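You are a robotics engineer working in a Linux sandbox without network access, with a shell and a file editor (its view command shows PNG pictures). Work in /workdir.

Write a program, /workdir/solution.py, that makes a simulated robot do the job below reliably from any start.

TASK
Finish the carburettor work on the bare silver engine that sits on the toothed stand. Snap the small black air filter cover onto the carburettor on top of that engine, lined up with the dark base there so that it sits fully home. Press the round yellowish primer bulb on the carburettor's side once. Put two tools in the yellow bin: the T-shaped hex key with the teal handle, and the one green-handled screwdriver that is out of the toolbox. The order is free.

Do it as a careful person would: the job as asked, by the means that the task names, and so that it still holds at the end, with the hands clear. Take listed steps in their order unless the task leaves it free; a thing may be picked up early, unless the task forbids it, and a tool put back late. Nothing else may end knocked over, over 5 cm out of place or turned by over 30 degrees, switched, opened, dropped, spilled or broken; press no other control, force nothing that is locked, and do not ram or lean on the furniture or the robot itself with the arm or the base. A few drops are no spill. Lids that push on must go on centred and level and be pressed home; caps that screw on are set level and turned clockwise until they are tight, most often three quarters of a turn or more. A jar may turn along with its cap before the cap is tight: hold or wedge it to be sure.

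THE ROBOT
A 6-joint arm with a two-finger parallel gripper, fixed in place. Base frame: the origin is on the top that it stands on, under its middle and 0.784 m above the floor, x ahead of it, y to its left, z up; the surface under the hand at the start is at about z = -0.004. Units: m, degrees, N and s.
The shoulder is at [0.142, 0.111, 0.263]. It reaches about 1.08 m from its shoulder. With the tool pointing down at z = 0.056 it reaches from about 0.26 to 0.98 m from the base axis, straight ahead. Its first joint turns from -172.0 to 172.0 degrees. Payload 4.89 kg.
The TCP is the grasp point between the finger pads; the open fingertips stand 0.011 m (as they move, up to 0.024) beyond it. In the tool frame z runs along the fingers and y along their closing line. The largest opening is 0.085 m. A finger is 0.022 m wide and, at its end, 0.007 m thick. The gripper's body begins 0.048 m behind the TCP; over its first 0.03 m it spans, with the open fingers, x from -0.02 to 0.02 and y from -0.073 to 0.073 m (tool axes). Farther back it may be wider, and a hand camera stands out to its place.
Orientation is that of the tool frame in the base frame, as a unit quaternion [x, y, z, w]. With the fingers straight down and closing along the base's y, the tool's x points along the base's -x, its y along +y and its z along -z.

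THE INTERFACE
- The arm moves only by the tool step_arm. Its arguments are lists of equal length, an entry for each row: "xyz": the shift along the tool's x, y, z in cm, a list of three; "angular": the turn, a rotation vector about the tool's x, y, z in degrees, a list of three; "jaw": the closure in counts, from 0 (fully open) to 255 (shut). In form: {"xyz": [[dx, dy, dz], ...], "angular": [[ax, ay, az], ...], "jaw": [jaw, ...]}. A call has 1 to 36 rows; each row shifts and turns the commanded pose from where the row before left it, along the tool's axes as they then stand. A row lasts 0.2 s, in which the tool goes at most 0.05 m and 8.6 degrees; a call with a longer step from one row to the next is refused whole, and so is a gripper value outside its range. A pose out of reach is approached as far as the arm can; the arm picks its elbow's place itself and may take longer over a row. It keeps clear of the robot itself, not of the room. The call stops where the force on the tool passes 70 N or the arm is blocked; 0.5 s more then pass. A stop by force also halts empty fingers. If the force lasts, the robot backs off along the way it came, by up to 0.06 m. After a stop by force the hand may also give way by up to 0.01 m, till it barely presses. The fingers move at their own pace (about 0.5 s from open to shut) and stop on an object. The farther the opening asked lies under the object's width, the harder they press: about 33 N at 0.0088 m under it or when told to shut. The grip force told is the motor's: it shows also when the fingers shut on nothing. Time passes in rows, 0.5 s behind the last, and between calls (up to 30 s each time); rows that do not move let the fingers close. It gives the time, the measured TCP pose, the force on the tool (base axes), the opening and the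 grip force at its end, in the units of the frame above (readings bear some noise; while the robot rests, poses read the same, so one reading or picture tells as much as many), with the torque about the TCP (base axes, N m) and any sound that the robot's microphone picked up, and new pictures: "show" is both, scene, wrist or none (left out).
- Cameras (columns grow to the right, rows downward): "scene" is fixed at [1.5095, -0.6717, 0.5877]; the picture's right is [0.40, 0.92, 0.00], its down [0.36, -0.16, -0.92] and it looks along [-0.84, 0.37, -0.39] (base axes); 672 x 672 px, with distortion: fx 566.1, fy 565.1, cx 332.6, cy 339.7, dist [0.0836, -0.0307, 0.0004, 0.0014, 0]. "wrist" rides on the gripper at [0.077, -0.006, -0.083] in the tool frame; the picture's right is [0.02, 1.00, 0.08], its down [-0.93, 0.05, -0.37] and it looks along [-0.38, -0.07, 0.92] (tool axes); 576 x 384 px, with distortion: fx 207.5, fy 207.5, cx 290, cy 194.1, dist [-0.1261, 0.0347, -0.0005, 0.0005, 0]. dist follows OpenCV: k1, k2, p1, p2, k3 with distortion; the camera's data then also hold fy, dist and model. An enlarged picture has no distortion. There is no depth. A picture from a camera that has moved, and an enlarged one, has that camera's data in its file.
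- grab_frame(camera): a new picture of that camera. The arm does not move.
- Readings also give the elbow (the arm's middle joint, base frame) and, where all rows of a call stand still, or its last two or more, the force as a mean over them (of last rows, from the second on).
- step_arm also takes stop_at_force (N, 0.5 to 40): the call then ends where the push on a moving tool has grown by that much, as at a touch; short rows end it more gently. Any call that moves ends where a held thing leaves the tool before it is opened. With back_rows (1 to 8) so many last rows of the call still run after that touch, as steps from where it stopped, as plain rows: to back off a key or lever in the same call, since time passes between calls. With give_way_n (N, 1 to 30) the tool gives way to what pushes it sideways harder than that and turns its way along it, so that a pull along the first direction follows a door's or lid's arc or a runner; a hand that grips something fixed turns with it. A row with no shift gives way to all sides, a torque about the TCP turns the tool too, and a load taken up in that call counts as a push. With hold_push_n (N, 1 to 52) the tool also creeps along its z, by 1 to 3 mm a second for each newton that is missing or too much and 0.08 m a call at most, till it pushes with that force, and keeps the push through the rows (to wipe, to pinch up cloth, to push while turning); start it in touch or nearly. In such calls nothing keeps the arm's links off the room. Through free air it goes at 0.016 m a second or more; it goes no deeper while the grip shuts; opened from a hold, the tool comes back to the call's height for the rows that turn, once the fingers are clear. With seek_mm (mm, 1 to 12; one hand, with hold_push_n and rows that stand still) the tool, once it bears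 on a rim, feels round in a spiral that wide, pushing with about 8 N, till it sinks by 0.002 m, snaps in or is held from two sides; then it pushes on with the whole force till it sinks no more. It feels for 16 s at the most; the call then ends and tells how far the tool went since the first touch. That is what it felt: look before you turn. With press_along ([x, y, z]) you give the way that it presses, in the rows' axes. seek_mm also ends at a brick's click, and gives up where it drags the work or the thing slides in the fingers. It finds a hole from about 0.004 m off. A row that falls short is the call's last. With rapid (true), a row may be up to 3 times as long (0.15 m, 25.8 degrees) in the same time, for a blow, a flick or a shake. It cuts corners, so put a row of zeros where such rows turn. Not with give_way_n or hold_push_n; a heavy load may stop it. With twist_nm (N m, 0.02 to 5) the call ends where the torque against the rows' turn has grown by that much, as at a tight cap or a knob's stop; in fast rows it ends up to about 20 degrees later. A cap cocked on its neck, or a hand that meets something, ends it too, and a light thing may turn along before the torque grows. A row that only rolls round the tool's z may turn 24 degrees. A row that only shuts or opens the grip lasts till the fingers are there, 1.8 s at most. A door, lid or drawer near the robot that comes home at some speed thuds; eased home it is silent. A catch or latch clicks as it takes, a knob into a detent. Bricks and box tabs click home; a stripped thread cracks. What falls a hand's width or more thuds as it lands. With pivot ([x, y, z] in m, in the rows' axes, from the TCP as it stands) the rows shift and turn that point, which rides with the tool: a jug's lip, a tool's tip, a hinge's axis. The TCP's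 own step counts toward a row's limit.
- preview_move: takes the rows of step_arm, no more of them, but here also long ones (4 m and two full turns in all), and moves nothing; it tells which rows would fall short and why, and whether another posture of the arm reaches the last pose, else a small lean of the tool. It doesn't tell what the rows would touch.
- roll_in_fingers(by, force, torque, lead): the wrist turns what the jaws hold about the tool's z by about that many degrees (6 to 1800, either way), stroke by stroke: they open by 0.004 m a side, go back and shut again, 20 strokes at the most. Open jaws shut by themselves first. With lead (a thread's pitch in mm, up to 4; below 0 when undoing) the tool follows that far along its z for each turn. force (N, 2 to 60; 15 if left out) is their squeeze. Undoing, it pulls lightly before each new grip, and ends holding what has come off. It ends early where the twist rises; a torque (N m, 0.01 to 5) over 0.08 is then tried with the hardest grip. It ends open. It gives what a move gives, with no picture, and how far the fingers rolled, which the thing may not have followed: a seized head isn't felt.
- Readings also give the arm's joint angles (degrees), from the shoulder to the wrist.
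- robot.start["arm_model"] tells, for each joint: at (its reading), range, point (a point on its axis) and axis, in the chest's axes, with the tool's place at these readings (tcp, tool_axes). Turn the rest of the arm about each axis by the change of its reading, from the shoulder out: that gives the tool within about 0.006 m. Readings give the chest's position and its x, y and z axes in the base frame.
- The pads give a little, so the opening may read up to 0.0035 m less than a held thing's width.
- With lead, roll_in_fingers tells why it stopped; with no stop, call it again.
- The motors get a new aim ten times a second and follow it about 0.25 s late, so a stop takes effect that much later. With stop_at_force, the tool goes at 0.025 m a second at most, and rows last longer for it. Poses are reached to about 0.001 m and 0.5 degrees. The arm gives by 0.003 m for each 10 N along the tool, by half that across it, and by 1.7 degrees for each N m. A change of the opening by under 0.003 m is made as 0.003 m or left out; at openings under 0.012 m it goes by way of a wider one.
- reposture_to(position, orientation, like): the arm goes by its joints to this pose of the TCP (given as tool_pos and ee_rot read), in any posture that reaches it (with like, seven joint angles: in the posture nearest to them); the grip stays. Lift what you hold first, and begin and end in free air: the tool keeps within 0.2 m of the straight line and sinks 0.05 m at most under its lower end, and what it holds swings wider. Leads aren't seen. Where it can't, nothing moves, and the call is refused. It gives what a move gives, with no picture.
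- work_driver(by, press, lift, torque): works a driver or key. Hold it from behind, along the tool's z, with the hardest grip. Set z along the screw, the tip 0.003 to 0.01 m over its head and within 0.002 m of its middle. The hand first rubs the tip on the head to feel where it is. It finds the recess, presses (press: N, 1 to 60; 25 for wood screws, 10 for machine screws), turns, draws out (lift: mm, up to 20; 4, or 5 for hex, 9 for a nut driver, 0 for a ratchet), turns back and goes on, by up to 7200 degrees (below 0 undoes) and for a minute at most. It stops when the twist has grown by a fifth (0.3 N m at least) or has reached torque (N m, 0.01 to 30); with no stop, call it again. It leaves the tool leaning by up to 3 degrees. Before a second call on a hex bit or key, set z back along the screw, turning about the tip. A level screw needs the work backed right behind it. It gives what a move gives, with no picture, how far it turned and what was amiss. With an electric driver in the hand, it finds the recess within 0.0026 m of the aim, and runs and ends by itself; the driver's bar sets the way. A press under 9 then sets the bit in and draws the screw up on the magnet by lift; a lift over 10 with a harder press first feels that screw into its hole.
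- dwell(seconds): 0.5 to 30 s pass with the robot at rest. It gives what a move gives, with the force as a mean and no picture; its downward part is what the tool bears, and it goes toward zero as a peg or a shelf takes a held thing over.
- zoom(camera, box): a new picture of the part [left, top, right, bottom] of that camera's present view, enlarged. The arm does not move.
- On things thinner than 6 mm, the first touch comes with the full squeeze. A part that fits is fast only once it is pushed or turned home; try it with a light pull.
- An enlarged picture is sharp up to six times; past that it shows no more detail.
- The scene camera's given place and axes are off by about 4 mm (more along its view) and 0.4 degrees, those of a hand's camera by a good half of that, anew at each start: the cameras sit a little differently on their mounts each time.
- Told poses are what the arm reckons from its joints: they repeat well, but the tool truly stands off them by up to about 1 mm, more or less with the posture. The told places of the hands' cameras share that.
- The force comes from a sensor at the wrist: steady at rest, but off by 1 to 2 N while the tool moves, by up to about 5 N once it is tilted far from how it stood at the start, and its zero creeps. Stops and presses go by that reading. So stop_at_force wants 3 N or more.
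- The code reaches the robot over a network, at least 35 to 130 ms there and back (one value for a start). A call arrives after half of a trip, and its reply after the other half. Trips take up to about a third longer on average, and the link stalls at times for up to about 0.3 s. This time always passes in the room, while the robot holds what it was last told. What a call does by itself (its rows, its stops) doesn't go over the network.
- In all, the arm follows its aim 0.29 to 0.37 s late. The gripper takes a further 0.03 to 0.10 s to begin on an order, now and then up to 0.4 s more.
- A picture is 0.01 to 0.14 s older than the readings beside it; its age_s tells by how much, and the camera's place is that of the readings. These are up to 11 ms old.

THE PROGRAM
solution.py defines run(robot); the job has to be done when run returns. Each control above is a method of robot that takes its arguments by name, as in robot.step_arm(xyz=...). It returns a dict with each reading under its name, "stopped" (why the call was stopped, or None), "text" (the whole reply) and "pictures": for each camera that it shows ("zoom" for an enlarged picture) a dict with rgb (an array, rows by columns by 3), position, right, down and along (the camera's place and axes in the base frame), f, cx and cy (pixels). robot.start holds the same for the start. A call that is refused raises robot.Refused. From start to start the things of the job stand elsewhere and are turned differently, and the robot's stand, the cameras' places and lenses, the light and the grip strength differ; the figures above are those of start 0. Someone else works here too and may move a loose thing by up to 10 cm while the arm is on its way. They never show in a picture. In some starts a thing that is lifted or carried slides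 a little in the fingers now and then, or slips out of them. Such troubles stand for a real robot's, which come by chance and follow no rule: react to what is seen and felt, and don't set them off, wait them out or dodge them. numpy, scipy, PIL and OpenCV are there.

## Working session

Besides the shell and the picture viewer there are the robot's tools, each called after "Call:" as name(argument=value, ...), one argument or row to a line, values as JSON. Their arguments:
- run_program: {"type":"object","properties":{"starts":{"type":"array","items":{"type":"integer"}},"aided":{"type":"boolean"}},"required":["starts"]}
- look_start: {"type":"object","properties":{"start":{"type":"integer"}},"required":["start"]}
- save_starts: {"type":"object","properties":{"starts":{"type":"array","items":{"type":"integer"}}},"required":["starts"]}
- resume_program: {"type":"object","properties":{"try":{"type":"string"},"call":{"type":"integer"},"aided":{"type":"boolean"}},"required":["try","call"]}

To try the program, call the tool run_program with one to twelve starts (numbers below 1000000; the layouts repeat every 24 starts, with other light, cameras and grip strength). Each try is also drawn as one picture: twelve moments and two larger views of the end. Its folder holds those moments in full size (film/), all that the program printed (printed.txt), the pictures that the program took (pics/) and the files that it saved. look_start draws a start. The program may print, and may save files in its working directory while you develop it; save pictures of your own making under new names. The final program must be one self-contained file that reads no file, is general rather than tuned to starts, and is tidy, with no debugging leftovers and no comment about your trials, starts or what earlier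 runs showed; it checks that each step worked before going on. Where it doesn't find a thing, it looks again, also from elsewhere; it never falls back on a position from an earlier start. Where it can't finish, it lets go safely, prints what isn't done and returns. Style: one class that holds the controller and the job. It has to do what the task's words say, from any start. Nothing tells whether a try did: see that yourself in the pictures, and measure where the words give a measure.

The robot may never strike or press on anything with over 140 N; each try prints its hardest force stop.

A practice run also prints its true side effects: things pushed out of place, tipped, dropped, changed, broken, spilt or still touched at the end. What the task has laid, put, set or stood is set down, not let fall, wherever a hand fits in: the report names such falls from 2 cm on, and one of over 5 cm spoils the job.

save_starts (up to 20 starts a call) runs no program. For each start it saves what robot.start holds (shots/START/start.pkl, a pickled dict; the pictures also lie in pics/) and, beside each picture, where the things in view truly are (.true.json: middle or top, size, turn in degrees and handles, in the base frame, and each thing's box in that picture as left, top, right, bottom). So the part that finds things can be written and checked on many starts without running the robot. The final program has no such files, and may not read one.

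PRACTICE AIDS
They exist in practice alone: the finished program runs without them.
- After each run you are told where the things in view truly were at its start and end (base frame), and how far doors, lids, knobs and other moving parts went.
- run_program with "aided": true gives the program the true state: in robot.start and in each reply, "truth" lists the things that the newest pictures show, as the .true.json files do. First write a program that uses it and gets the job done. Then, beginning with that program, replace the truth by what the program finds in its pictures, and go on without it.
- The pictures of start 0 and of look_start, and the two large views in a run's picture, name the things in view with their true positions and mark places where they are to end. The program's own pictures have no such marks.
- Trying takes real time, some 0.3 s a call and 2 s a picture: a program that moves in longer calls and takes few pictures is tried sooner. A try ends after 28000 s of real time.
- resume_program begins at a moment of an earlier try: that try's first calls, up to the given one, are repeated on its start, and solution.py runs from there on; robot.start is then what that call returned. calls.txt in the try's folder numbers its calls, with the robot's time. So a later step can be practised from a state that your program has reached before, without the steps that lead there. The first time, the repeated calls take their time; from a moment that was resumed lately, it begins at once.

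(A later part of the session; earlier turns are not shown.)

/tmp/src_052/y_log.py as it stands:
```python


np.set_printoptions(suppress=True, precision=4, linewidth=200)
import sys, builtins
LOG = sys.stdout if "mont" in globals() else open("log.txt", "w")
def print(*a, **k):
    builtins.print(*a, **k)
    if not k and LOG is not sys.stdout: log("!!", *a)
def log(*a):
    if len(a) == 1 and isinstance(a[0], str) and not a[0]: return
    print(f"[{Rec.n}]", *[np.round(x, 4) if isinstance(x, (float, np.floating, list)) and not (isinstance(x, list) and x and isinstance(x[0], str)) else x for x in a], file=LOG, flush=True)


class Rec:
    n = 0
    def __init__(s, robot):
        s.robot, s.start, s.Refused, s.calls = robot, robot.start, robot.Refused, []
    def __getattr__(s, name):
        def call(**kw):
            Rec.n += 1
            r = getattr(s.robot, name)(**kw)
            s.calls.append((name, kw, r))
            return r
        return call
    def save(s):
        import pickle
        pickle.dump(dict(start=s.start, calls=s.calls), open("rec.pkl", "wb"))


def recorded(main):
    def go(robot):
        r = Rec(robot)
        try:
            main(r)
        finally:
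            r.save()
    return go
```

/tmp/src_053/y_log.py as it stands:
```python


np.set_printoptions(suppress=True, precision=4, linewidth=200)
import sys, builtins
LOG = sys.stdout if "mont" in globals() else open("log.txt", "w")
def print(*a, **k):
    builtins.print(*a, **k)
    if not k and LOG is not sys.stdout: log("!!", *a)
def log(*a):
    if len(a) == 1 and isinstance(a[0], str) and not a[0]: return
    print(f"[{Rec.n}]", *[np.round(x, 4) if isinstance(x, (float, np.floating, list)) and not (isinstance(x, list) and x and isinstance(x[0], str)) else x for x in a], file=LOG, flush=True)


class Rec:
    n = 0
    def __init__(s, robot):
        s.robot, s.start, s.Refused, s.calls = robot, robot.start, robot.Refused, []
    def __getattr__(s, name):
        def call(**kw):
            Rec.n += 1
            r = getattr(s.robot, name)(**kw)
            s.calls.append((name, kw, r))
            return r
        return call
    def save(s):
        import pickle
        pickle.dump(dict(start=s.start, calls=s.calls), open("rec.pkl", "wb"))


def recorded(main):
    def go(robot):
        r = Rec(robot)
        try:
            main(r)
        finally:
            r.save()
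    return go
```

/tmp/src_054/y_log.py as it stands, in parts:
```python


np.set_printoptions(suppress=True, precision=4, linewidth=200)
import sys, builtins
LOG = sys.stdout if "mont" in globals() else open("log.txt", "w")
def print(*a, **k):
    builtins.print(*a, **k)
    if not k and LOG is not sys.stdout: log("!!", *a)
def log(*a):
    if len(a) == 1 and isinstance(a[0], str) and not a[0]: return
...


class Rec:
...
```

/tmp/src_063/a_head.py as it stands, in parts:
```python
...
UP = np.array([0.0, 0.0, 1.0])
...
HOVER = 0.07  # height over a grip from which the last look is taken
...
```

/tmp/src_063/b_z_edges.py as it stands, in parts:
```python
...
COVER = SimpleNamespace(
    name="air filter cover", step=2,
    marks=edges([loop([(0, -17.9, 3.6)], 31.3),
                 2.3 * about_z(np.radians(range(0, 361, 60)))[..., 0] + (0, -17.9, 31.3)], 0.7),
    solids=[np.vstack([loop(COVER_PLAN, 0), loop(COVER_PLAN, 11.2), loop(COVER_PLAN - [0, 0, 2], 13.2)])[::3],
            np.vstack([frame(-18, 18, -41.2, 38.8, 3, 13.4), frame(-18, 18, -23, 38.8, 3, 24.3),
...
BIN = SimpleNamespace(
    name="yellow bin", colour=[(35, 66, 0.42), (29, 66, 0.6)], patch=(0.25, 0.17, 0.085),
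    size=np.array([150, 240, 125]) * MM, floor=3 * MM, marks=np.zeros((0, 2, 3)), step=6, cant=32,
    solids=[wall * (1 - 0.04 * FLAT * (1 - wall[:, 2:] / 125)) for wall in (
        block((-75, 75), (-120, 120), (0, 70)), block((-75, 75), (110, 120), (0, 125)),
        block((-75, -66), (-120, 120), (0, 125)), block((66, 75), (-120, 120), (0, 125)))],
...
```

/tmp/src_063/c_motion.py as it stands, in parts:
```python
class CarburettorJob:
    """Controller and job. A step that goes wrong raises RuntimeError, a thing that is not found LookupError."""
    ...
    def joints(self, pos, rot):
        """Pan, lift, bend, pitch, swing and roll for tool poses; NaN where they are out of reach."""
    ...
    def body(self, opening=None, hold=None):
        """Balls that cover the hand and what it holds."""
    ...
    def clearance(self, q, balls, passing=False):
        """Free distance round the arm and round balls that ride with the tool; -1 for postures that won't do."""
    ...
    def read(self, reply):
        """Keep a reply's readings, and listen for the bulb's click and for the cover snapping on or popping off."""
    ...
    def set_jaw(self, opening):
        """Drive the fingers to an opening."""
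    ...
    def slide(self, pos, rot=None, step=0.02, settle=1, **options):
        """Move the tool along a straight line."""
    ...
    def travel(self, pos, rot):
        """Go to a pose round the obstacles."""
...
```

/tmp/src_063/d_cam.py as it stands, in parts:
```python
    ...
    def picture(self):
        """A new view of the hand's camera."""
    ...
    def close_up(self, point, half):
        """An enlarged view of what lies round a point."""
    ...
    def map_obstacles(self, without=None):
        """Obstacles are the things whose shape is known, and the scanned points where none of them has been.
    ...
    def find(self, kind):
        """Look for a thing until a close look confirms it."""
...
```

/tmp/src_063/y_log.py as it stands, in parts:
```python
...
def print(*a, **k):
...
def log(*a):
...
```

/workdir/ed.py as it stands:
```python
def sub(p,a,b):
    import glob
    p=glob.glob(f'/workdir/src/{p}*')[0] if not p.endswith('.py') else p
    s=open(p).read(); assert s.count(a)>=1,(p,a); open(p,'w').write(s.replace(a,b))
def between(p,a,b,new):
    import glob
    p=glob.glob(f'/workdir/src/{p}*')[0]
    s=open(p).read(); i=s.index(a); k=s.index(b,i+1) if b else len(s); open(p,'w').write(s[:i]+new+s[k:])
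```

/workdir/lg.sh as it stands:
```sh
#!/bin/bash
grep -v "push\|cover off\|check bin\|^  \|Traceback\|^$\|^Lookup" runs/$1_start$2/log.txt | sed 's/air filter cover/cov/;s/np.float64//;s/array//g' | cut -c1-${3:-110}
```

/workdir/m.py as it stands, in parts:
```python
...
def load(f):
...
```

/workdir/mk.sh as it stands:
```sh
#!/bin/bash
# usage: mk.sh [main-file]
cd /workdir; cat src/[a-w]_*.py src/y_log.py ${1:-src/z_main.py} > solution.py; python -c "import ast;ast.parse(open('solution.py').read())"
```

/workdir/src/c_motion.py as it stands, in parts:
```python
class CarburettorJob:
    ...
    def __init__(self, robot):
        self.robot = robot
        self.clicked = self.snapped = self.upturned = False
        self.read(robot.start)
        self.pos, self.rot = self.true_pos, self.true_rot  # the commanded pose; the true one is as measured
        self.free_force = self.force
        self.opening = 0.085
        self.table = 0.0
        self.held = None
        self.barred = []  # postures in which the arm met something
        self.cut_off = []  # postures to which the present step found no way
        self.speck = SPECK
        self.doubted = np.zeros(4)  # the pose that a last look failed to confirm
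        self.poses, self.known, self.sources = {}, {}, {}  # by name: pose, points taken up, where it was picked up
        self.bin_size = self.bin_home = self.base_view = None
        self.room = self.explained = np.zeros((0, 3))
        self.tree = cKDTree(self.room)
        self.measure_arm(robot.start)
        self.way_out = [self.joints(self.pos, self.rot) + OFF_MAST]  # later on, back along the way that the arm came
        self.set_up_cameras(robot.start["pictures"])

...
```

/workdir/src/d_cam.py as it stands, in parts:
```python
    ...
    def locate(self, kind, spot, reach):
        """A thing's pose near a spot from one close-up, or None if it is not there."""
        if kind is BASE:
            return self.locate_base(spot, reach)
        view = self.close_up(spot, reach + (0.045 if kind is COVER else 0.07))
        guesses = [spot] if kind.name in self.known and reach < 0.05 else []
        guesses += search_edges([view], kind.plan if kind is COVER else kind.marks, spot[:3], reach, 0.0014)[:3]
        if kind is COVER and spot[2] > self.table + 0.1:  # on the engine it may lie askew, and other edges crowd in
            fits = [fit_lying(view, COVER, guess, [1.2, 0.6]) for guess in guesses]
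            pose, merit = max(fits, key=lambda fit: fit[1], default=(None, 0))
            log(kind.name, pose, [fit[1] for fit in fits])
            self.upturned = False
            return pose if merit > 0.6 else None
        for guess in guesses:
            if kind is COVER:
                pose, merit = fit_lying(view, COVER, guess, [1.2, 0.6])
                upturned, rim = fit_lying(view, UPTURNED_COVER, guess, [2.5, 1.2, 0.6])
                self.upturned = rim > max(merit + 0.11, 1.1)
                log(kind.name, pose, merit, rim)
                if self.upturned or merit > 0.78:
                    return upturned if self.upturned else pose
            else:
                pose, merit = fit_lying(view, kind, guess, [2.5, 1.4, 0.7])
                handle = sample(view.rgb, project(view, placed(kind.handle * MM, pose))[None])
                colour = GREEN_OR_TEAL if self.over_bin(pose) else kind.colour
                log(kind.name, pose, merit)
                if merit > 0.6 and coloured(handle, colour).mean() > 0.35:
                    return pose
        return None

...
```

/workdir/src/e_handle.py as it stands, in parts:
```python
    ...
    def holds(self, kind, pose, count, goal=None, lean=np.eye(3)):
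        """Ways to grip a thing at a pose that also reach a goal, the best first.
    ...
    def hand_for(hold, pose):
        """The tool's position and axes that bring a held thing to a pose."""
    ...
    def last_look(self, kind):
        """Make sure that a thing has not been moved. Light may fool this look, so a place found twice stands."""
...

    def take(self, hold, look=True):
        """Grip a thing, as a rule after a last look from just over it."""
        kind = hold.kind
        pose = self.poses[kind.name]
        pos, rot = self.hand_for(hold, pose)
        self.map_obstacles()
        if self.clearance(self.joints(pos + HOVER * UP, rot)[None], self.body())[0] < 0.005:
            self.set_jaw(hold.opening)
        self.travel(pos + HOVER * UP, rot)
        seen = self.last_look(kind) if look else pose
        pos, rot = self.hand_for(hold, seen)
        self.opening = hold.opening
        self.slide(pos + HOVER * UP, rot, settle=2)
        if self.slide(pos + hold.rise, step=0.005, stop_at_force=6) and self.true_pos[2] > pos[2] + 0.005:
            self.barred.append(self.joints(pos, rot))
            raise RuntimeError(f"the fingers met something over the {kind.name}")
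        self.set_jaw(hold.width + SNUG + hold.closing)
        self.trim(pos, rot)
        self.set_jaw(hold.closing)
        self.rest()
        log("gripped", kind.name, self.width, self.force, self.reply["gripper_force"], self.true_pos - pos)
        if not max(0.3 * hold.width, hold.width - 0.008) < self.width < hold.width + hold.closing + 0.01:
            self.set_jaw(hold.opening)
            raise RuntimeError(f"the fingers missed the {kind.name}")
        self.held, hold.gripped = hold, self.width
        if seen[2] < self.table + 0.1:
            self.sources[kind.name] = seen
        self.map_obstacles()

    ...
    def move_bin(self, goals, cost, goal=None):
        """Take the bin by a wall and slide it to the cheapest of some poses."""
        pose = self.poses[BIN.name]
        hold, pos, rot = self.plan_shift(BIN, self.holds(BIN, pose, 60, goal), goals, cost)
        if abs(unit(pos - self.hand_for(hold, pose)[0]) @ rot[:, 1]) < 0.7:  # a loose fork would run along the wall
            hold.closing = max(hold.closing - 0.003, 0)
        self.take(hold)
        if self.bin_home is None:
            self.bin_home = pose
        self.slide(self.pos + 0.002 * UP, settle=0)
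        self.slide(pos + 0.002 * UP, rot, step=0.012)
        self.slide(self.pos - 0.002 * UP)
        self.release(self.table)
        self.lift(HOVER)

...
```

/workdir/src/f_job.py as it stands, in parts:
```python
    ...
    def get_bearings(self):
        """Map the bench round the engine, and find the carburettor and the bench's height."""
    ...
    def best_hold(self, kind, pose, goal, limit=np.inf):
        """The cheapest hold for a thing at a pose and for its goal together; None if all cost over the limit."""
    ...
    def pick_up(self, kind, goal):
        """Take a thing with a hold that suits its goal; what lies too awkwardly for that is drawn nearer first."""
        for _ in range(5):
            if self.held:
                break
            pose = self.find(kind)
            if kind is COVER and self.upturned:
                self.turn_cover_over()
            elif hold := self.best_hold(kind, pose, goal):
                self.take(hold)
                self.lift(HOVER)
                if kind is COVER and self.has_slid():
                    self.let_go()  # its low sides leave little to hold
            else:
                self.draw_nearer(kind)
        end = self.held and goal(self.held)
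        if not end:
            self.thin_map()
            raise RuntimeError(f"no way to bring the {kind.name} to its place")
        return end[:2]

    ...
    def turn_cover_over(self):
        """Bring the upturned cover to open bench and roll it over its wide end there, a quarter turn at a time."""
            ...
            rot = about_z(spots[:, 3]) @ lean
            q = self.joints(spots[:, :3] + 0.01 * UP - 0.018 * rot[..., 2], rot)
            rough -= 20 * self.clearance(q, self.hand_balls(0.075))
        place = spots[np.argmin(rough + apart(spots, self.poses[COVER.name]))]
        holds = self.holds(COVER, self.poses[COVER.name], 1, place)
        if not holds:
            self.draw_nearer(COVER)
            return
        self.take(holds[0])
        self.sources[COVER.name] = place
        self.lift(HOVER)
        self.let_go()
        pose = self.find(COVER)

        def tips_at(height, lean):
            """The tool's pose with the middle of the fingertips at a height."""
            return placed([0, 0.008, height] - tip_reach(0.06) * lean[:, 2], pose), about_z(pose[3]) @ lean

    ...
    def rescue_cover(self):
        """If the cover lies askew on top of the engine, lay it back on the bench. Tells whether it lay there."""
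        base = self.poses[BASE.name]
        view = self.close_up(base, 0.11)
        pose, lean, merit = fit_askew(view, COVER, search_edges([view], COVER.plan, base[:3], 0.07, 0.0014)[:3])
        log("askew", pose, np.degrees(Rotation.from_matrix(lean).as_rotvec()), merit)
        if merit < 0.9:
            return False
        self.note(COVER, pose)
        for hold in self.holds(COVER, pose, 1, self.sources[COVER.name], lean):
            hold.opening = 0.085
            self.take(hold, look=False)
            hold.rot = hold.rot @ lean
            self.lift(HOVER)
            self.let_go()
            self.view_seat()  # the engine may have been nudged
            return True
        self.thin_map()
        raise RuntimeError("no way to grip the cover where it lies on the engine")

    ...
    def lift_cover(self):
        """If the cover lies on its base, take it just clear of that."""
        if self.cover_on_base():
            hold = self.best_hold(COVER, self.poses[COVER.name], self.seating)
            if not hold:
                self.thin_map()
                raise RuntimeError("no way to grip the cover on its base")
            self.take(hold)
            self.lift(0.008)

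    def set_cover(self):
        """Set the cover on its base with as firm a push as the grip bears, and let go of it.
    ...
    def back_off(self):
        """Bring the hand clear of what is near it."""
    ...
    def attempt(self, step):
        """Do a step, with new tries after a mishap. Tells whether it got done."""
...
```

```bash
cd /workdir && cat > t_up.py <<'EOF'
import pickle,glob,numpy as np,re
rows=[]
for f in sorted(glob.glob('runs/0[4-7]*_start*/rec.pkl')):
    L=open(f.replace('rec.pkl','log.txt')).read().splitlines()
    ev=[m for l in L if (m:=re.match(r'\[(\d+)\] air filter cover \[([^\]]*)\] ([\d.]+) ([\d.]+)$',l))]
    if not ev: continue
    d=pickle.load(open(f,'rb'))
    for m in ev:
        r=d['calls'][int(m[1])-1][2]; p=np.array(m[2].split(),float)
        c=[t for t in r.get('truth') or [] if t['name']=='air filter cover']
        if not c or np.hypot(*(p[:2]-c[0]['centre'][:2]))>0.025: continue
        v=np.array(r['pictures']['zoom']['position'])-p[:3]
        rows.append((f[5:-8],int(m[1]),c[0]['tilt'],round(np.linalg.norm(v),2),float(m[3]),float(m[4])))
pickle.dump(rows,open('/tmp/up.pkl','wb'))
for far in (1,0):
    up=[r for r in rows if r[2]<20 and (r[3]>0.25)==far]; dn=[r for r in rows if r[2]>=20 and (r[3]>0.25)==far]
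    print('far' if far else 'near',len(up),'upright; rim-merit pct',np.percentile([r[5]-r[4] for r in up],[0,50,90,97,100]).round(2))
    for r in sorted(up,key=lambda r:r[4]-r[5])[:4]: print('  up',r)
    for r in sorted(dn,key=lambda r:r[5]-r[4]): print('  dn',r,round(r[5]-r[4],2))
EOF
timeout 570 python t_up.py | sed 's/np.float64//'
```

```text
far 248 upright; rim-merit pct [-0.85 -0.25 -0.11 -0.06  0.03]
  up ('053_start234', 204, 0, (0.3), 0.914, 0.9445)
  up ('054_start305', 127, 0, (0.3), 1.1332, 1.1452)
  up ('053_start185', 140, 0, (0.31), 1.1767, 1.1729)
  up ('054_start287', 267, 0, (0.31), 0.6099, 0.6018)
  dn ('049_start215', 573, 180, (0.3), 0.9692, 1.0035) 0.03
  dn ('049_start215', 367, 180, (0.3), 0.96, 1.04) 0.08
  dn ('053_start306', 190, 180, (0.31), 0.8942, 0.9981) 0.1
  dn ('074_start1042', 371, 180, (0.3), 0.9651, 1.0796) 0.11
  dn ('047_start143', 653, 180, (0.3), 0.9831, 1.1036) 0.12
  dn ('047_start143', 564, 180, (0.3), 0.6509, 0.787) 0.14
  dn ('074_start1042', 199, 180, (0.3), 0.9435, 1.0895) 0.15
  dn ('074_start1042', 464, 180, (0.31), 1.0095, 1.1679) 0.16
  dn ('047_start143', 536, 180, (0.32), 0.966, 1.1296) 0.16
  dn ('074_start1042', 441, 180, (0.31), 0.9719, 1.1455) 0.17
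  dn ('047_start143', 516, 180, (0.3), 0.9941, 1.1681) 0.17
  dn ('074_start1042', 13, 180, (0.3), 0.8751, 1.0623) 0.19
  dn ('049_start215', 436, 180, (0.3), 0.9399, 1.1383) 0.2
  dn ('053_start306', 241, 180, (0.3), 1.0267, 1.2272) 0.2
  dn ('047_start143', 627, 180, (0.31), 0.9614, 1.1846) 0.22
  dn ('049_start215', 266, 180, (0.33), 0.5802, 0.8046) 0.22
  dn ('074_start1042', 491, 180, (0.3), 0.9822, 1.218) 0.24
  dn ('047_start143', 471, 180, (0.33), 0.5153, 0.7884) 0.27
  dn ('041_start75', 223, 180, (0.31), 1.0087, 1.282) 0.27
  dn ('049_start215', 546, 180, (0.3), 1.0662, 1.35) 0.28
  dn ('047_start143', 450, 180, (0.32), 1.0494, 1.3398) 0.29
  dn ('047_start143', 607, 180, (0.3), 0.9472, 1.2594) 0.31
  dn ('049_start215', 322, 180, (0.3), 0.8292, 1.1415) 0.31
  dn ('041_start75', 252, 180, (0.3), 1.0541, 1.3747) 0.32
  dn ('054_start258', 205, 180, (0.32), 1.0866, 1.4157) 0.33
  dn ('054_start258', 231, 180, (0.3), 1.0913, 1.4231) 0.33
  dn ('049_start215', 387, 180, (0.3), 1.0801, 1.4125) 0.33
  dn ('049_start215', 409, 180, (0.3), 1.0357, 1.3871) 0.35
  dn ('074_start1042', 8, 180, (0.32), 0.692, 1.0813) 0.39
  dn ('049_start215', 271, 180, (0.3), 0.9953, 1.4071) 0.41
  dn ('049_start215', 296, 180, (0.31), 0.9425, 1.3579) 0.42
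  dn ('049_start215', 524, 180, (0.3), 0.8656, 1.314) 0.45
  dn ('049_start215', 478, 180, (0.3), 0.9715, 1.4256) 0.45
  dn ('049_start215', 340, 180, (0.3), 0.9956, 1.4637) 0.47
  dn ('053_start306', 269, 180, (0.31), 0.8537, 1.3241) 0.47
  dn ('047_start143', 490, 180, (0.3), 0.8454, 1.3282) 0.48
  dn ('049_start215', 500, 180, (0.3), 0.9541, 1.4486) 0.49
  dn ('041_start75', 182, 180, (0.32), 0.7615, 1.2906) 0.53
  dn ('047_start143', 694, 180, (0.31), 0.8414, 1.3756) 0.53
near 143 upright; rim-merit pct [-0.71 -0.23 -0.05  0.01  0.07]
  up ('048_start162', 300, 0, (0.19), 1.0256, 1.0983)
  up ('048_start239', 250, 0, (0.2), 0.9435, 0.9878)
  up ('053_start263', 270, 0, (0.19), 0.9219, 0.9568)
  up ('048_start162', 320, 0, (0.19), 1.0296, 1.0633)
  dn ('054_start258', 186, 180, (0.25), 0.9058, 0.5548) -0.35
  dn ('047_start143', 492, 180, (0.2), 0.8791, 0.9285) 0.05
  dn ('074_start1042', 373, 180, (0.2), 0.9681, 1.6121) 0.64
  dn ('074_start1042', 201, 180, (0.2), 0.9123, 1.6293) 0.72
  dn ('047_start143', 538, 180, (0.19), 0.5885, 1.3121) 0.72
  dn ('049_start215', 411, 180, (0.2), 0.5978, 1.3403) 0.74
  dn ('047_start143', 696, 180, (0.19), 0.5609, 1.3199) 0.76
  dn ('047_start143', 629, 180, (0.19), 0.5323, 1.297) 0.76
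  dn ('049_start215', 548, 180, (0.2), 0.5584, 1.3548) 0.8
  dn ('041_start75', 225, 180, (0.19), 0.6025, 1.4026) 0.8
  dn ('047_start143', 452, 180, (0.18), 0.5344, 1.3522) 0.82
  dn ('074_start1042', 15, 180, (0.21), 0.8369, 1.6679) 0.83
  dn ('049_start215', 389, 180, (0.2), 0.4957, 1.3731) 0.88
  dn ('054_start258', 207, 180, (0.2), 0.7256, 1.606) 0.88
  dn ('049_start215', 342, 180, (0.2), 0.6021, 1.5047) 0.9
  dn ('049_start215', 502, 180, (0.2), 0.6514, 1.592) 0.94
  dn ('053_start306', 243, 180, (0.19), 0.6092, 1.5603) 0.95
  dn ('049_start215', 480, 180, (0.2), 0.6291, 1.5815) 0.95
  dn ('074_start1042', 443, 180, (0.19), 0.4744, 1.466) 0.99
  dn ('074_start1042', 466, 180, (0.19), 0.5496, 1.5955) 1.05
  dn ('049_start215', 526, 180, (0.2), 0.5938, 1.6523) 1.06
  dn ('049_start215', 298, 180, (0.2), 0.5467, 1.702) 1.16
```

```bash
cd /workdir && python - <<'EOF'
import pickle,glob
for f in sorted(glob.glob('runs/07[1-4]_*/rec.pkl')):
    d=pickle.load(open(f,'rb')); s=d['start']; print(f,s['clock'],s['width'],s['tool_pos'],s.get('heard'),[c[2]['width'] for c in d['calls'][:3] if 'width' in c[2]])
for f in sorted(glob.glob('runs/0[67]*/held.pkl')):
    s=pickle.load(open(f,'rb'))[0]; print(f,s['clock'],s['width'],s['tool_pos'])
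EOF
grep -n "slipped\|air filter cover \[" runs/053_start306/log.txt | head; grep -n "slipped\|air filter cover \[" runs/054_start258/log.txt | head -8
```

```text
runs/071_start149/rec.pkl 292.5 0.0611 [0.6803, -0.2114, 0.3317] None [0.0611, 0.0611, 0.0611]
runs/072_start108/rec.pkl 319.3 0.0601 [0.8336, -0.2243, 0.3341] None [0.0601, 0.0601, 0.0601]
runs/073_start185/rec.pkl 263.5 0.0622 [0.837, -0.3555, 0.339] None [0.0622, 0.0622, 0.0622]
runs/074_start1042/rec.pkl 333.3 0.0 [0.5757, -0.4736, 0.4403] thud [0.0, 0.0, 0.0]
runs/065_start338/held.pkl 393.4 0.06 [0.5266, -0.1427, 0.3191]
runs/066_start338/held.pkl 383.5 0.0624 [0.3749, -0.2918, 0.0219]
runs/067_start1042/held.pkl 338.1 0.0592 [0.4109, -0.596, 0.3378]
runs/068_start185/held.pkl 264.1 0.0581 [0.8367, -0.3556, 0.3388]
runs/069_start108/held.pkl 319.3 0.0601 [0.8336, -0.2243, 0.3341]
runs/070_start149/held.pkl 292.5 0.0589 [0.6804, -0.212, 0.3316]
38:[163] air filter cover [ 0.5058 -0.6752 -0.0072  4.5757] 1.2223 1.0015
40:[165] air filter cover [ 0.5061 -0.6751 -0.0072  4.5695] 1.0204 0.8892
42:[175] !! Trying again: the air filter cover slipped out of the fingers.
45:[185] air filter cover [ 0.5897 -0.6085 -0.0072  4.1174] 0.5897 0.5527
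46:[185] air filter cover [ 0.5603 -0.6112 -0.0072  5.9073] 0.267 0.576
47:[185] air filter cover [ 0.505  -0.6918 -0.0072  1.9739] 0.1937 0.2042
48:[190] air filter cover [ 0.5421 -0.8174 -0.0072  2.96  ] 0.8942 0.9981
52:[241] air filter cover [ 0.4446 -0.5549 -0.0072  2.9989] 1.0267 1.2272
53:[243] air filter cover [ 0.4476 -0.5559 -0.0072  2.9891] 0.6092 1.5603
55:[260] put down air filter cover [-0.     -0.0003 -0.0003] [-0.58  1.14  5.59]
47:[165] air filter cover [ 0.5065 -0.6747 -0.0067  4.5712] 1.1891 1.0188
49:[167] air filter cover [ 0.5079 -0.6766 -0.0067  4.5432] 0.9479 0.248
51:[177] !! Trying again: the air filter cover slipped out of the fingers.
54:[186] air filter cover [ 0.2805 -0.6986 -0.0067  4.1709] 0.9058 0.5548
62:[205] air filter cover [ 0.1996 -0.6155 -0.0067  4.1502] 1.0866 1.4157
63:[207] air filter cover [ 0.2044 -0.6176 -0.0067  4.1263] 0.7256 1.606
65:[222] put down air filter cover [-0.0001 -0.0018  0.0012] [-0.3   1.96  8.14]
66:[231] air filter cover [ 0.3509 -0.488  -0.0067  5.254 ] 1.0913 1.4231
```

```bash
cd /workdir && python - <<'EOF'
import pickle,glob,re
known={(r[0],r[1],r[4]) for r in pickle.load(open('/tmp/up.pkl','rb'))}
o=[]
for f in sorted(glob.glob('runs/0[4-7]*_start*/rec.pkl')):
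    for l in open(f.replace('rec.pkl','log.txt')).read().splitlines():
        if (m:=re.match(r'\[(\d+)\] air filter cover \[([^\]]*)\] ([\d.]+) ([\d.]+)$',l)) and (f[5:-8],int(m[1]),float(m[3])) not in known: o.append((float(m[4]),float(m[3]),f[5:-8],m[1]))
print(len(o),sorted(o)[::-1][:8])
from ed import *
between('e_handle','    def take(self, hold, look=True):','        self.opening = hold.opening\n        self.slide(pos + HOVER','''    def poise(self, hold):
        """Bring the hand just over a thing, ready for a hold."""
        pos, rot = self.hand_for(hold, self.poses[hold.kind.name])
        self.map_obstacles()
        if self.clearance(self.joints(pos + HOVER * UP, rot)[None], self.body())[0] < 0.005:
            self.set_jaw(hold.opening)
        self.travel(pos + HOVER * UP, rot)

    def take(self, hold):
        """Go down to a thing from just over it, and grip it."""
        kind = hold.kind
        pose = self.poses[kind.name]
        pos, rot = self.hand_for(hold, pose)
''')
sub('e_handle','''        if seen[2] < self.table + 0.1:
            self.sources[kind.name] = seen
''','''        if pose[2] < self.table + 0.1:
            self.sources[kind.name] = pose
''')
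sub('e_handle','''        self.take(hold)
        if self.bin_home''','''        self.poise(hold)
        self.last_look(BIN)
        self.take(hold)
        if self.bin_home''')
sub('f_job','''            pose = self.find(kind)
            if kind is COVER and self.upturned:
                self.turn_cover_over()
            elif hold := self.best_hold(kind, pose, goal):
                self.take(hold)
''','''            hold = self.best_hold(kind, self.find(kind), goal)
            if hold and not self.upturned:
                self.poise(hold)
                self.last_look(kind)  # from so near it is plainer which way up the cover lies
            if self.upturned:
                self.turn_cover_over()
            elif hold:
                self.take(hold)
''')
sub('f_job','''        self.take(holds[0])
''','''        self.poise(holds[0])
        self.last_look(COVER)
        self.take(holds[0])
''')
sub('f_job','''            self.take(hold, look=False)
''','''            self.poise(hold)
            self.take(hold)
''')
sub('d_cam','''        view = self.close_up(spot, reach + (0.045 if kind is COVER else 0.07))
        guesses = [spot] if kind.name in self.known and reach < 0.05 else []
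''','''        view = self.close_up(spot, reach + (0.045 if kind is COVER else 0.07))
        near, self.upturned = reach < 0.05, False
        guesses = [spot] if kind.name in self.known and near else []
''')
sub('d_cam','''            self.upturned = False
            return pose if merit > 0.6''','''            return pose if merit > 0.6''')
sub('d_cam','rim > max(merit + 0.11, 1.1)','rim > max(merit + (0.3 if near else 0.09), 1)')
EOF
grep -n "self.take(\|self.poise(\|upturned" src/*.py
```

```text
503 [(0.7464, 0.9052, '047_start167', '181'), (0.6787, 0.6305, '054_start146', '80'), (0.6724, 0.2663, '047_start167', '333'), (0.646, 0.4789, '047_start191', '180'), (0.6412, 0.3452, '047_start191', '180'), (0.6316, 0.563, '047_start191', '180'), (0.6178, 0.461, '047_start143', '810'), (0.6087, 0.5974, '047_start143', '476')]
src/c_motion.py:6:        self.clicked = self.snapped = self.upturned = False
src/d_cam.py:214:        near, self.upturned = reach < 0.05, False
src/d_cam.py:225:                upturned, rim = fit_lying(view, UPTURNED_COVER, guess, [2.5, 1.2, 0.6])
src/d_cam.py:226:                self.upturned = rim > max(merit + (0.3 if near else 0.09), 1)
src/d_cam.py:228:                if self.upturned or merit > 0.78:
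src/d_cam.py:229:                    return upturned if self.upturned else pose
src/e_handle.py:213:        self.poise(hold)
src/e_handle.py:215:        self.take(hold)
src/f_job.py:35:            if hold and not self.upturned:
src/f_job.py:36:                self.poise(hold)
src/f_job.py:38:            if self.upturned:
src/f_job.py:41:                self.take(hold)
src/f_job.py:145:        """Bring the upturned cover to open bench and roll it over its wide end there, a quarter turn at a time."""
src/f_job.py:157:        self.poise(holds[0])
src/f_job.py:159:        self.take(holds[0])
src/f_job.py:196:            self.poise(hold)
src/f_job.py:197:            self.take(hold)
src/f_job.py:242:            self.take(hold)
```

```bash
cd /workdir && python - <<'EOF'
from ed import *
sub('f_job','''                raise RuntimeError("no way to grip the cover on its base")
            self.take(hold)
''','''                raise RuntimeError("no way to grip the cover on its base")
            self.poise(hold)
            self.last_look(COVER)
            self.take(hold)
''')
EOF
cat > x6.py <<'EOF'
@recorded
def run(robot):
    j = CarburettorJob(robot)
    j.get_bearings(); j.find(COVER); j.attempt(j.turn_cover_over)
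    log("now upturned")
    find, missed = j.find, []
    def blind(kind):
        pose = find(kind)
        if kind is COVER and not missed:
            log("far verdict", j.upturned); missed.append(1); j.upturned = False
        return pose
    j.find = blind
    j.attempt(j.fit_cover); j.back_off(); j.picture()
EOF
./mk.sh x6.py
```

```text
(no output)
```

Call:
run_program(
  starts=[1042,341,338,339],
  aided=true,
)

```text
start 1042: the program ran to its end; ended at 307 s after 169 calls; force stops 0; side effects: none; picture: runs/075_start1042/film.png
truly, at the start (base frame, m): carburettor middle [0.419, -0.61, 0.268], turned -122.0 degrees; primer bulb middle [0.408, -0.651, 0.264], slid to -0.0 (shut 0.0, open 0.006); four millimetre tee hex key middle [0.174, -1.061, 0.007], turned -55.0 degrees; parts bin middle [0.068, -0.503, 0.057], turned -7.0 degrees; short green screwdriver middle [0.183, -0.482, 0.007], turned -99.0 degrees
truly, at the end (base frame, m): carburettor middle [0.418, -0.61, 0.268], turned -121.0 degrees; primer bulb middle [0.408, -0.651, 0.264], slid to -0.0 (shut 0.0, open 0.006); four millimetre tee hex key middle [0.174, -1.061, 0.007], turned -55.0 degrees; parts bin middle [0.068, -0.503, 0.057], turned -7.0 degrees; short green screwdriver middle [0.183, -0.482, 0.007], turned -99.0 degrees; air filter cover middle [0.416, -0.604, 0.302], turned 58.0 degrees; choke lever middle [0.388, -0.588, 0.277], turned to 0.0 degrees (shut 0.0, open 40.0); throttle lever middle [0.44, -0.645, 0.264], turned to -0.0 degrees (shut 0.0, open 60.0); intake block middle [0.424, -0.624, 0.239], turned -122.0 degrees; starter cup middle [0.398, -0.598, 0.2], turned to -0.0 degrees (shut 0.0, open 360.0); bare engine middle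 [0.412, -0.604, 0.204], turned -122.0 degrees; stop switch wire middle [0.493, -0.542, 0.21]; spark plug middle [0.481, -0.667, 0.188], turned -122.0 degrees; sprocket engine stand middle [0.414, -0.619, 0.068], turned -87.0 degrees
truly, parts that move: primer bulb slides from 0 (shut) to 6 (open) mm: -0 at the start, -0 to -0 on the way, -0 at the end; choke lever turns from 0 (shut) to 40 (open) degrees: 0 at the start, 0 to 0 on the way, 0 at the end; throttle lever turns from 0 (shut) to 60 (open) degrees: -0 at the start, -0 to -0 on the way, -0 at the end; starter cup turns from 0 (shut) to 360 (open) degrees: 0 at the start, 0 to 0 on the way, -0 at the end

start 341: the program ran to its end; ended at 340 s after 202 calls; force stops 0; side effects: none; picture: runs/075_start341/film.png
truly, at the start (base frame, m): carburettor middle [0.693, -0.217, 0.26], turned -85.0 degrees; primer bulb middle [0.708, -0.256, 0.257], slid to -0.0 (shut 0.0, open 0.006); four millimetre tee hex key middle [0.595, -0.734, 0.0], turned -103.0 degrees; parts bin middle [0.297, -0.375, 0.058], turned -170.0 degrees; short green screwdriver middle [0.531, -0.314, -0.001], turned -108.0 degrees; choke lever middle [0.655, -0.217, 0.269], turned to 0.0 degrees (shut 0.0, open 40.0); left carburettor screw middle [0.693, -0.217, 0.257], turned -85.0 degrees; intake block middle [0.706, -0.225, 0.232], turned -85.0 degrees; throttle lever middle [0.731, -0.232, 0.257], turned to -0.0 degrees (shut 0.0, open 60.0); starter cup middle [0.668, -0.219, 0.193], turned to 0.0 degrees (shut 0.0, open 360.0); bare engine middle [0.684, -0.216, 0.196], turned -85.0 degrees
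truly, at the end (base frame, m): carburettor middle [0.693, -0.217, 0.26], turned -85.0 degrees; primer bulb middle [0.708, -0.256, 0.257], slid to -0.0 (shut 0.0, open 0.006); four millimetre tee hex key middle [0.595, -0.734, 0.0], turned -103.0 degrees; parts bin middle [0.297, -0.375, 0.058], turned -170.0 degrees; short green screwdriver middle [0.531, -0.314, -0.001], turned -108.0 degrees; stop switch wire middle [0.712, -0.119, 0.203]; left carburettor screw middle [0.693, -0.217, 0.257], turned -85.0 degrees; right carburettor screw middle [0.718, -0.232, 0.257], turned -85.0 degrees; throttle lever middle [0.731, -0.232, 0.257], turned to -0.0 degrees (shut 0.0, open 60.0); intake block middle [0.706, -0.225, 0.232], turned -85.0 degrees; red engine cover screw middle [0.708, 0.237, 0.125], turned -108.0 degrees; bare engine middle [0.684, -0.216, 0.196], turned -85.0 degrees; starter cup middle [0.668, -0.219, 0.193], turned to 0.0 degrees (shut 0.0, open 360.0); engine cover middle [0.704, 0.231, 0.093], turned -108.0 degrees; spark plug middle [0.776, -0.226, 0.181], turned -85.0 degrees; spark plug boot middle [0.71, 0.286, 0.152], turned -108.0 degrees
truly, parts that move: primer bulb slides from 0 (shut) to 6 (open) mm: -0 at the start, -0 to -0 on the way, -0 at the end; choke lever turns from 0 (shut) to 40 (open) degrees: 0 at the start, 0 to 0 on the way, 0 at the end; throttle lever turns from 0 (shut) to 60 (open) degrees: -0 at the start, -0 to -0 on the way, -0 at the end; starter cup turns from 0 (shut) to 360 (open) degrees: 0 at the start, 0 to 0 on the way, 0 at the end
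Giving up for now: the air filter cover is nowhere to be seen.

start 338: the program ran to its end; ended at 471 s after 280 calls; force stops 0; side effects: none; picture: runs/075_start338/film.png
truly, at the start (base frame, m): carburettor middle [0.517, -0.13, 0.269], turned 62.0 degrees; primer bulb middle [0.525, -0.088, 0.266], slid to -0.0 (shut 0.0, open 0.006); four millimetre tee hex key middle [0.759, 0.103, 0.008], turned -86.0 degrees; parts bin middle [0.879, -0.537, 0.061], turned 31.0 degrees; short green screwdriver middle [0.971, -0.234, 0.008], turned -105.0 degrees; right carburettor screw middle [0.503, -0.103, 0.266], turned 62.0 degrees; throttle lever middle [0.493, -0.097, 0.266], turned to -0.0 degrees (shut 0.0, open 60.0); left carburettor screw middle [0.516, -0.13, 0.266], turned 62.0 degrees; choke lever middle [0.548, -0.15, 0.278], turned to 0.0 degrees (shut 0.0, open 40.0); intake block middle [0.51, -0.116, 0.241], turned 62.0 degrees; spark plug middle [0.451, -0.077, 0.189], turned 62.0 degrees; starter cup middle [0.538, -0.141, 0.201], turned to 0.0 degrees (shut 0.0, open 360.0); bare engine middle [0.523, -0.136, 0.205], turned 62.0 degrees; stop switch wire middle [0.447, -0.202, 0.211]; sprocket engine stand middle [0.52, -0.121, 0.07], turned 97.0 degrees
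truly, at the end (base frame, m): carburettor middle [0.517, -0.13, 0.269], turned 62.0 degrees; primer bulb middle [0.525, -0.088, 0.266], slid to -0.0 (shut 0.0, open 0.006); four millimetre tee hex key middle [0.759, 0.103, 0.008], turned -86.0 degrees; parts bin middle [0.879, -0.537, 0.061], turned 31.0 degrees; short green screwdriver middle [0.971, -0.234, 0.008], turned -105.0 degrees; air filter cover middle [0.518, -0.136, 0.303], turned -119.0 degrees; choke lever middle [0.548, -0.15, 0.278], turned to 0.0 degrees (shut 0.0, open 40.0); right carburettor screw middle [0.503, -0.103, 0.266], turned 62.0 degrees; throttle lever middle [0.493, -0.097, 0.266], turned to -0.0 degrees (shut 0.0, open 60.0); intake block middle [0.51, -0.116, 0.241], turned 62.0 degrees; starter cup middle [0.538, -0.141, 0.201], turned to 0.0 degrees (shut 0.0, open 360.0); bare engine middle [0.523, -0.136, 0.205], turned 62.0 degrees; stop switch wire middle [0.447, -0.202, 0.211]; spark plug middle [0.451, -0.077, 0.189], turned 62.0 degrees; sprocket engine stand middle [0.52, -0.121, 0.07], turned 97.0 degrees
truly, parts that move: primer bulb slides from 0 (shut) to 6 (open) mm: -0 at the start, -0 to -0 on the way, -0 at the end; throttle lever turns from 0 (shut) to 60 (open) degrees: -0 at the start, -0 to -0 on the way, -0 at the end; choke lever turns from 0 (shut) to 40 (open) degrees: 0 at the start, 0 to 0 on the way, 0 at the end; starter cup turns from 0 (shut) to 360 (open) degrees: 0 at the start, 0 to 0 on the way, 0 at the end; teal pliers handle turns from 0 (shut) to 32 (open) degrees: -0 at the start, -0 to -0 on the way, -0 at the end
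Trying again: the air filter cover slipped out of the fingers.

start 339: the program ran to its end; ended at 434 s after 252 calls; force stops 0; side effects: filter cover tipped; picture: runs/075_start339/film.png
truly, at the start (base frame, m): carburettor middle [0.79, -0.302, 0.261], turned -84.0 degrees; primer bulb middle [0.807, -0.341, 0.257], slid to -0.0 (shut 0.0, open 0.006); four millimetre tee hex key middle [0.757, -0.713, 0.0], turned -72.0 degrees; parts bin middle [0.29, -0.275, 0.052], turned 63.0 degrees; short green screwdriver middle [0.503, -0.487, -0.001], turned 157.0 degrees; tin lid middle [0.558, 0.181, 0.086], turned -34.0 degrees; wire brush middle [0.585, 0.2, 0.072], turned 124.0 degrees; spark plug socket middle [0.602, 0.208, 0.072], turned 124.0 degrees; sealant tube middle [0.562, 0.208, 0.064], turned -48.0 degrees; glue tube middle [0.602, 0.162, 0.065], turned 145.0 degrees; teal screwdriver middle [0.599, 0.243, 0.069], turned 157.0 degrees; spark plug boot middle [0.795, 0.202, 0.152], turned -107.0 degrees; short tee spanner middle [0.624, 0.326, 0.081], turned 69.0 degrees; nine millimetre combination spanner middle [0.644, 0.242, 0.061], turned -126.0 degrees; red pliers middle [0.613, 0.324, 0.071], turned -104.0 degrees; red pliers handle middle [0.622, 0.311, 0.07], turned to 0.0 degrees (shut 0.0, open 32.0)
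truly, at the end (base frame, m): carburettor middle [0.79, -0.302, 0.261], turned -84.0 degrees; primer bulb middle [0.807, -0.341, 0.257], slid to -0.0 (shut 0.0, open 0.006); four millimetre tee hex key middle [0.757, -0.713, 0.0], turned -72.0 degrees; parts bin middle [0.29, -0.275, 0.052], turned 63.0 degrees; short green screwdriver middle [0.503, -0.487, -0.001], turned 157.0 degrees; ignition lead middle [0.974, -0.688, 0.122]; spark plug boot middle [0.969, -0.731, 0.145], turned -29.0 degrees; spare engine spark plug middle [0.972, -0.737, 0.124], turned -29.0 degrees; second engine cover middle [1.031, -0.754, 0.099], turned -29.0 degrees; spare red engine middle [1.026, -0.742, 0.06], turned -29.0 degrees; intake block middle [0.804, -0.309, 0.232], turned -84.0 degrees; choke lever middle [0.753, -0.302, 0.27], turned to 0.0 degrees (shut 0.0, open 40.0); starter cup middle [0.766, -0.305, 0.193], turned to 0.0 degrees (shut 0.0, open 360.0); bare engine middle [0.781, -0.301, 0.196], turned -84.0 degrees; sprocket engine stand middle [0.792, -0.311, 0.061], turned -49.0 degrees; oily cotton rag middle [0.67, -0.491, 0.005]
truly, parts that move: primer bulb slides from 0 (shut) to 6 (open) mm: -0 at the start, -0 to -0 on the way, -0 at the end; red pliers handle turns from 0 (shut) to 32 (open) degrees: 0 at the start, 0 to 0 on the way, 0 at the end; choke lever turns from 0 (shut) to 40 (open) degrees: 0 at the start, 0 to 0 on the way, 0 at the end; throttle lever turns from 0 (shut) to 60 (open) degrees: -0 at the start, -0 to -0 on the way, -0 at the end; starter cup turns from 0 (shut) to 360 (open) degrees: 0 at the start, 0 to 0 on the way, 0 at the end; toolbox lid turns from 0 (shut) to 180 (open) degrees: 180 at the start, 180 to 180 on the way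, 180 at the end; teal pliers handle turns from 0 (shut) to 32 (open) degrees: -0 at the start, -0 to -0 on the way, -0 at the end
Trying again: the air filter cover slipped out of the fingers.
Trying again: the air filter cover seems to have been moved.
Giving up for now: the air filter cover is nowhere to be seen.
```

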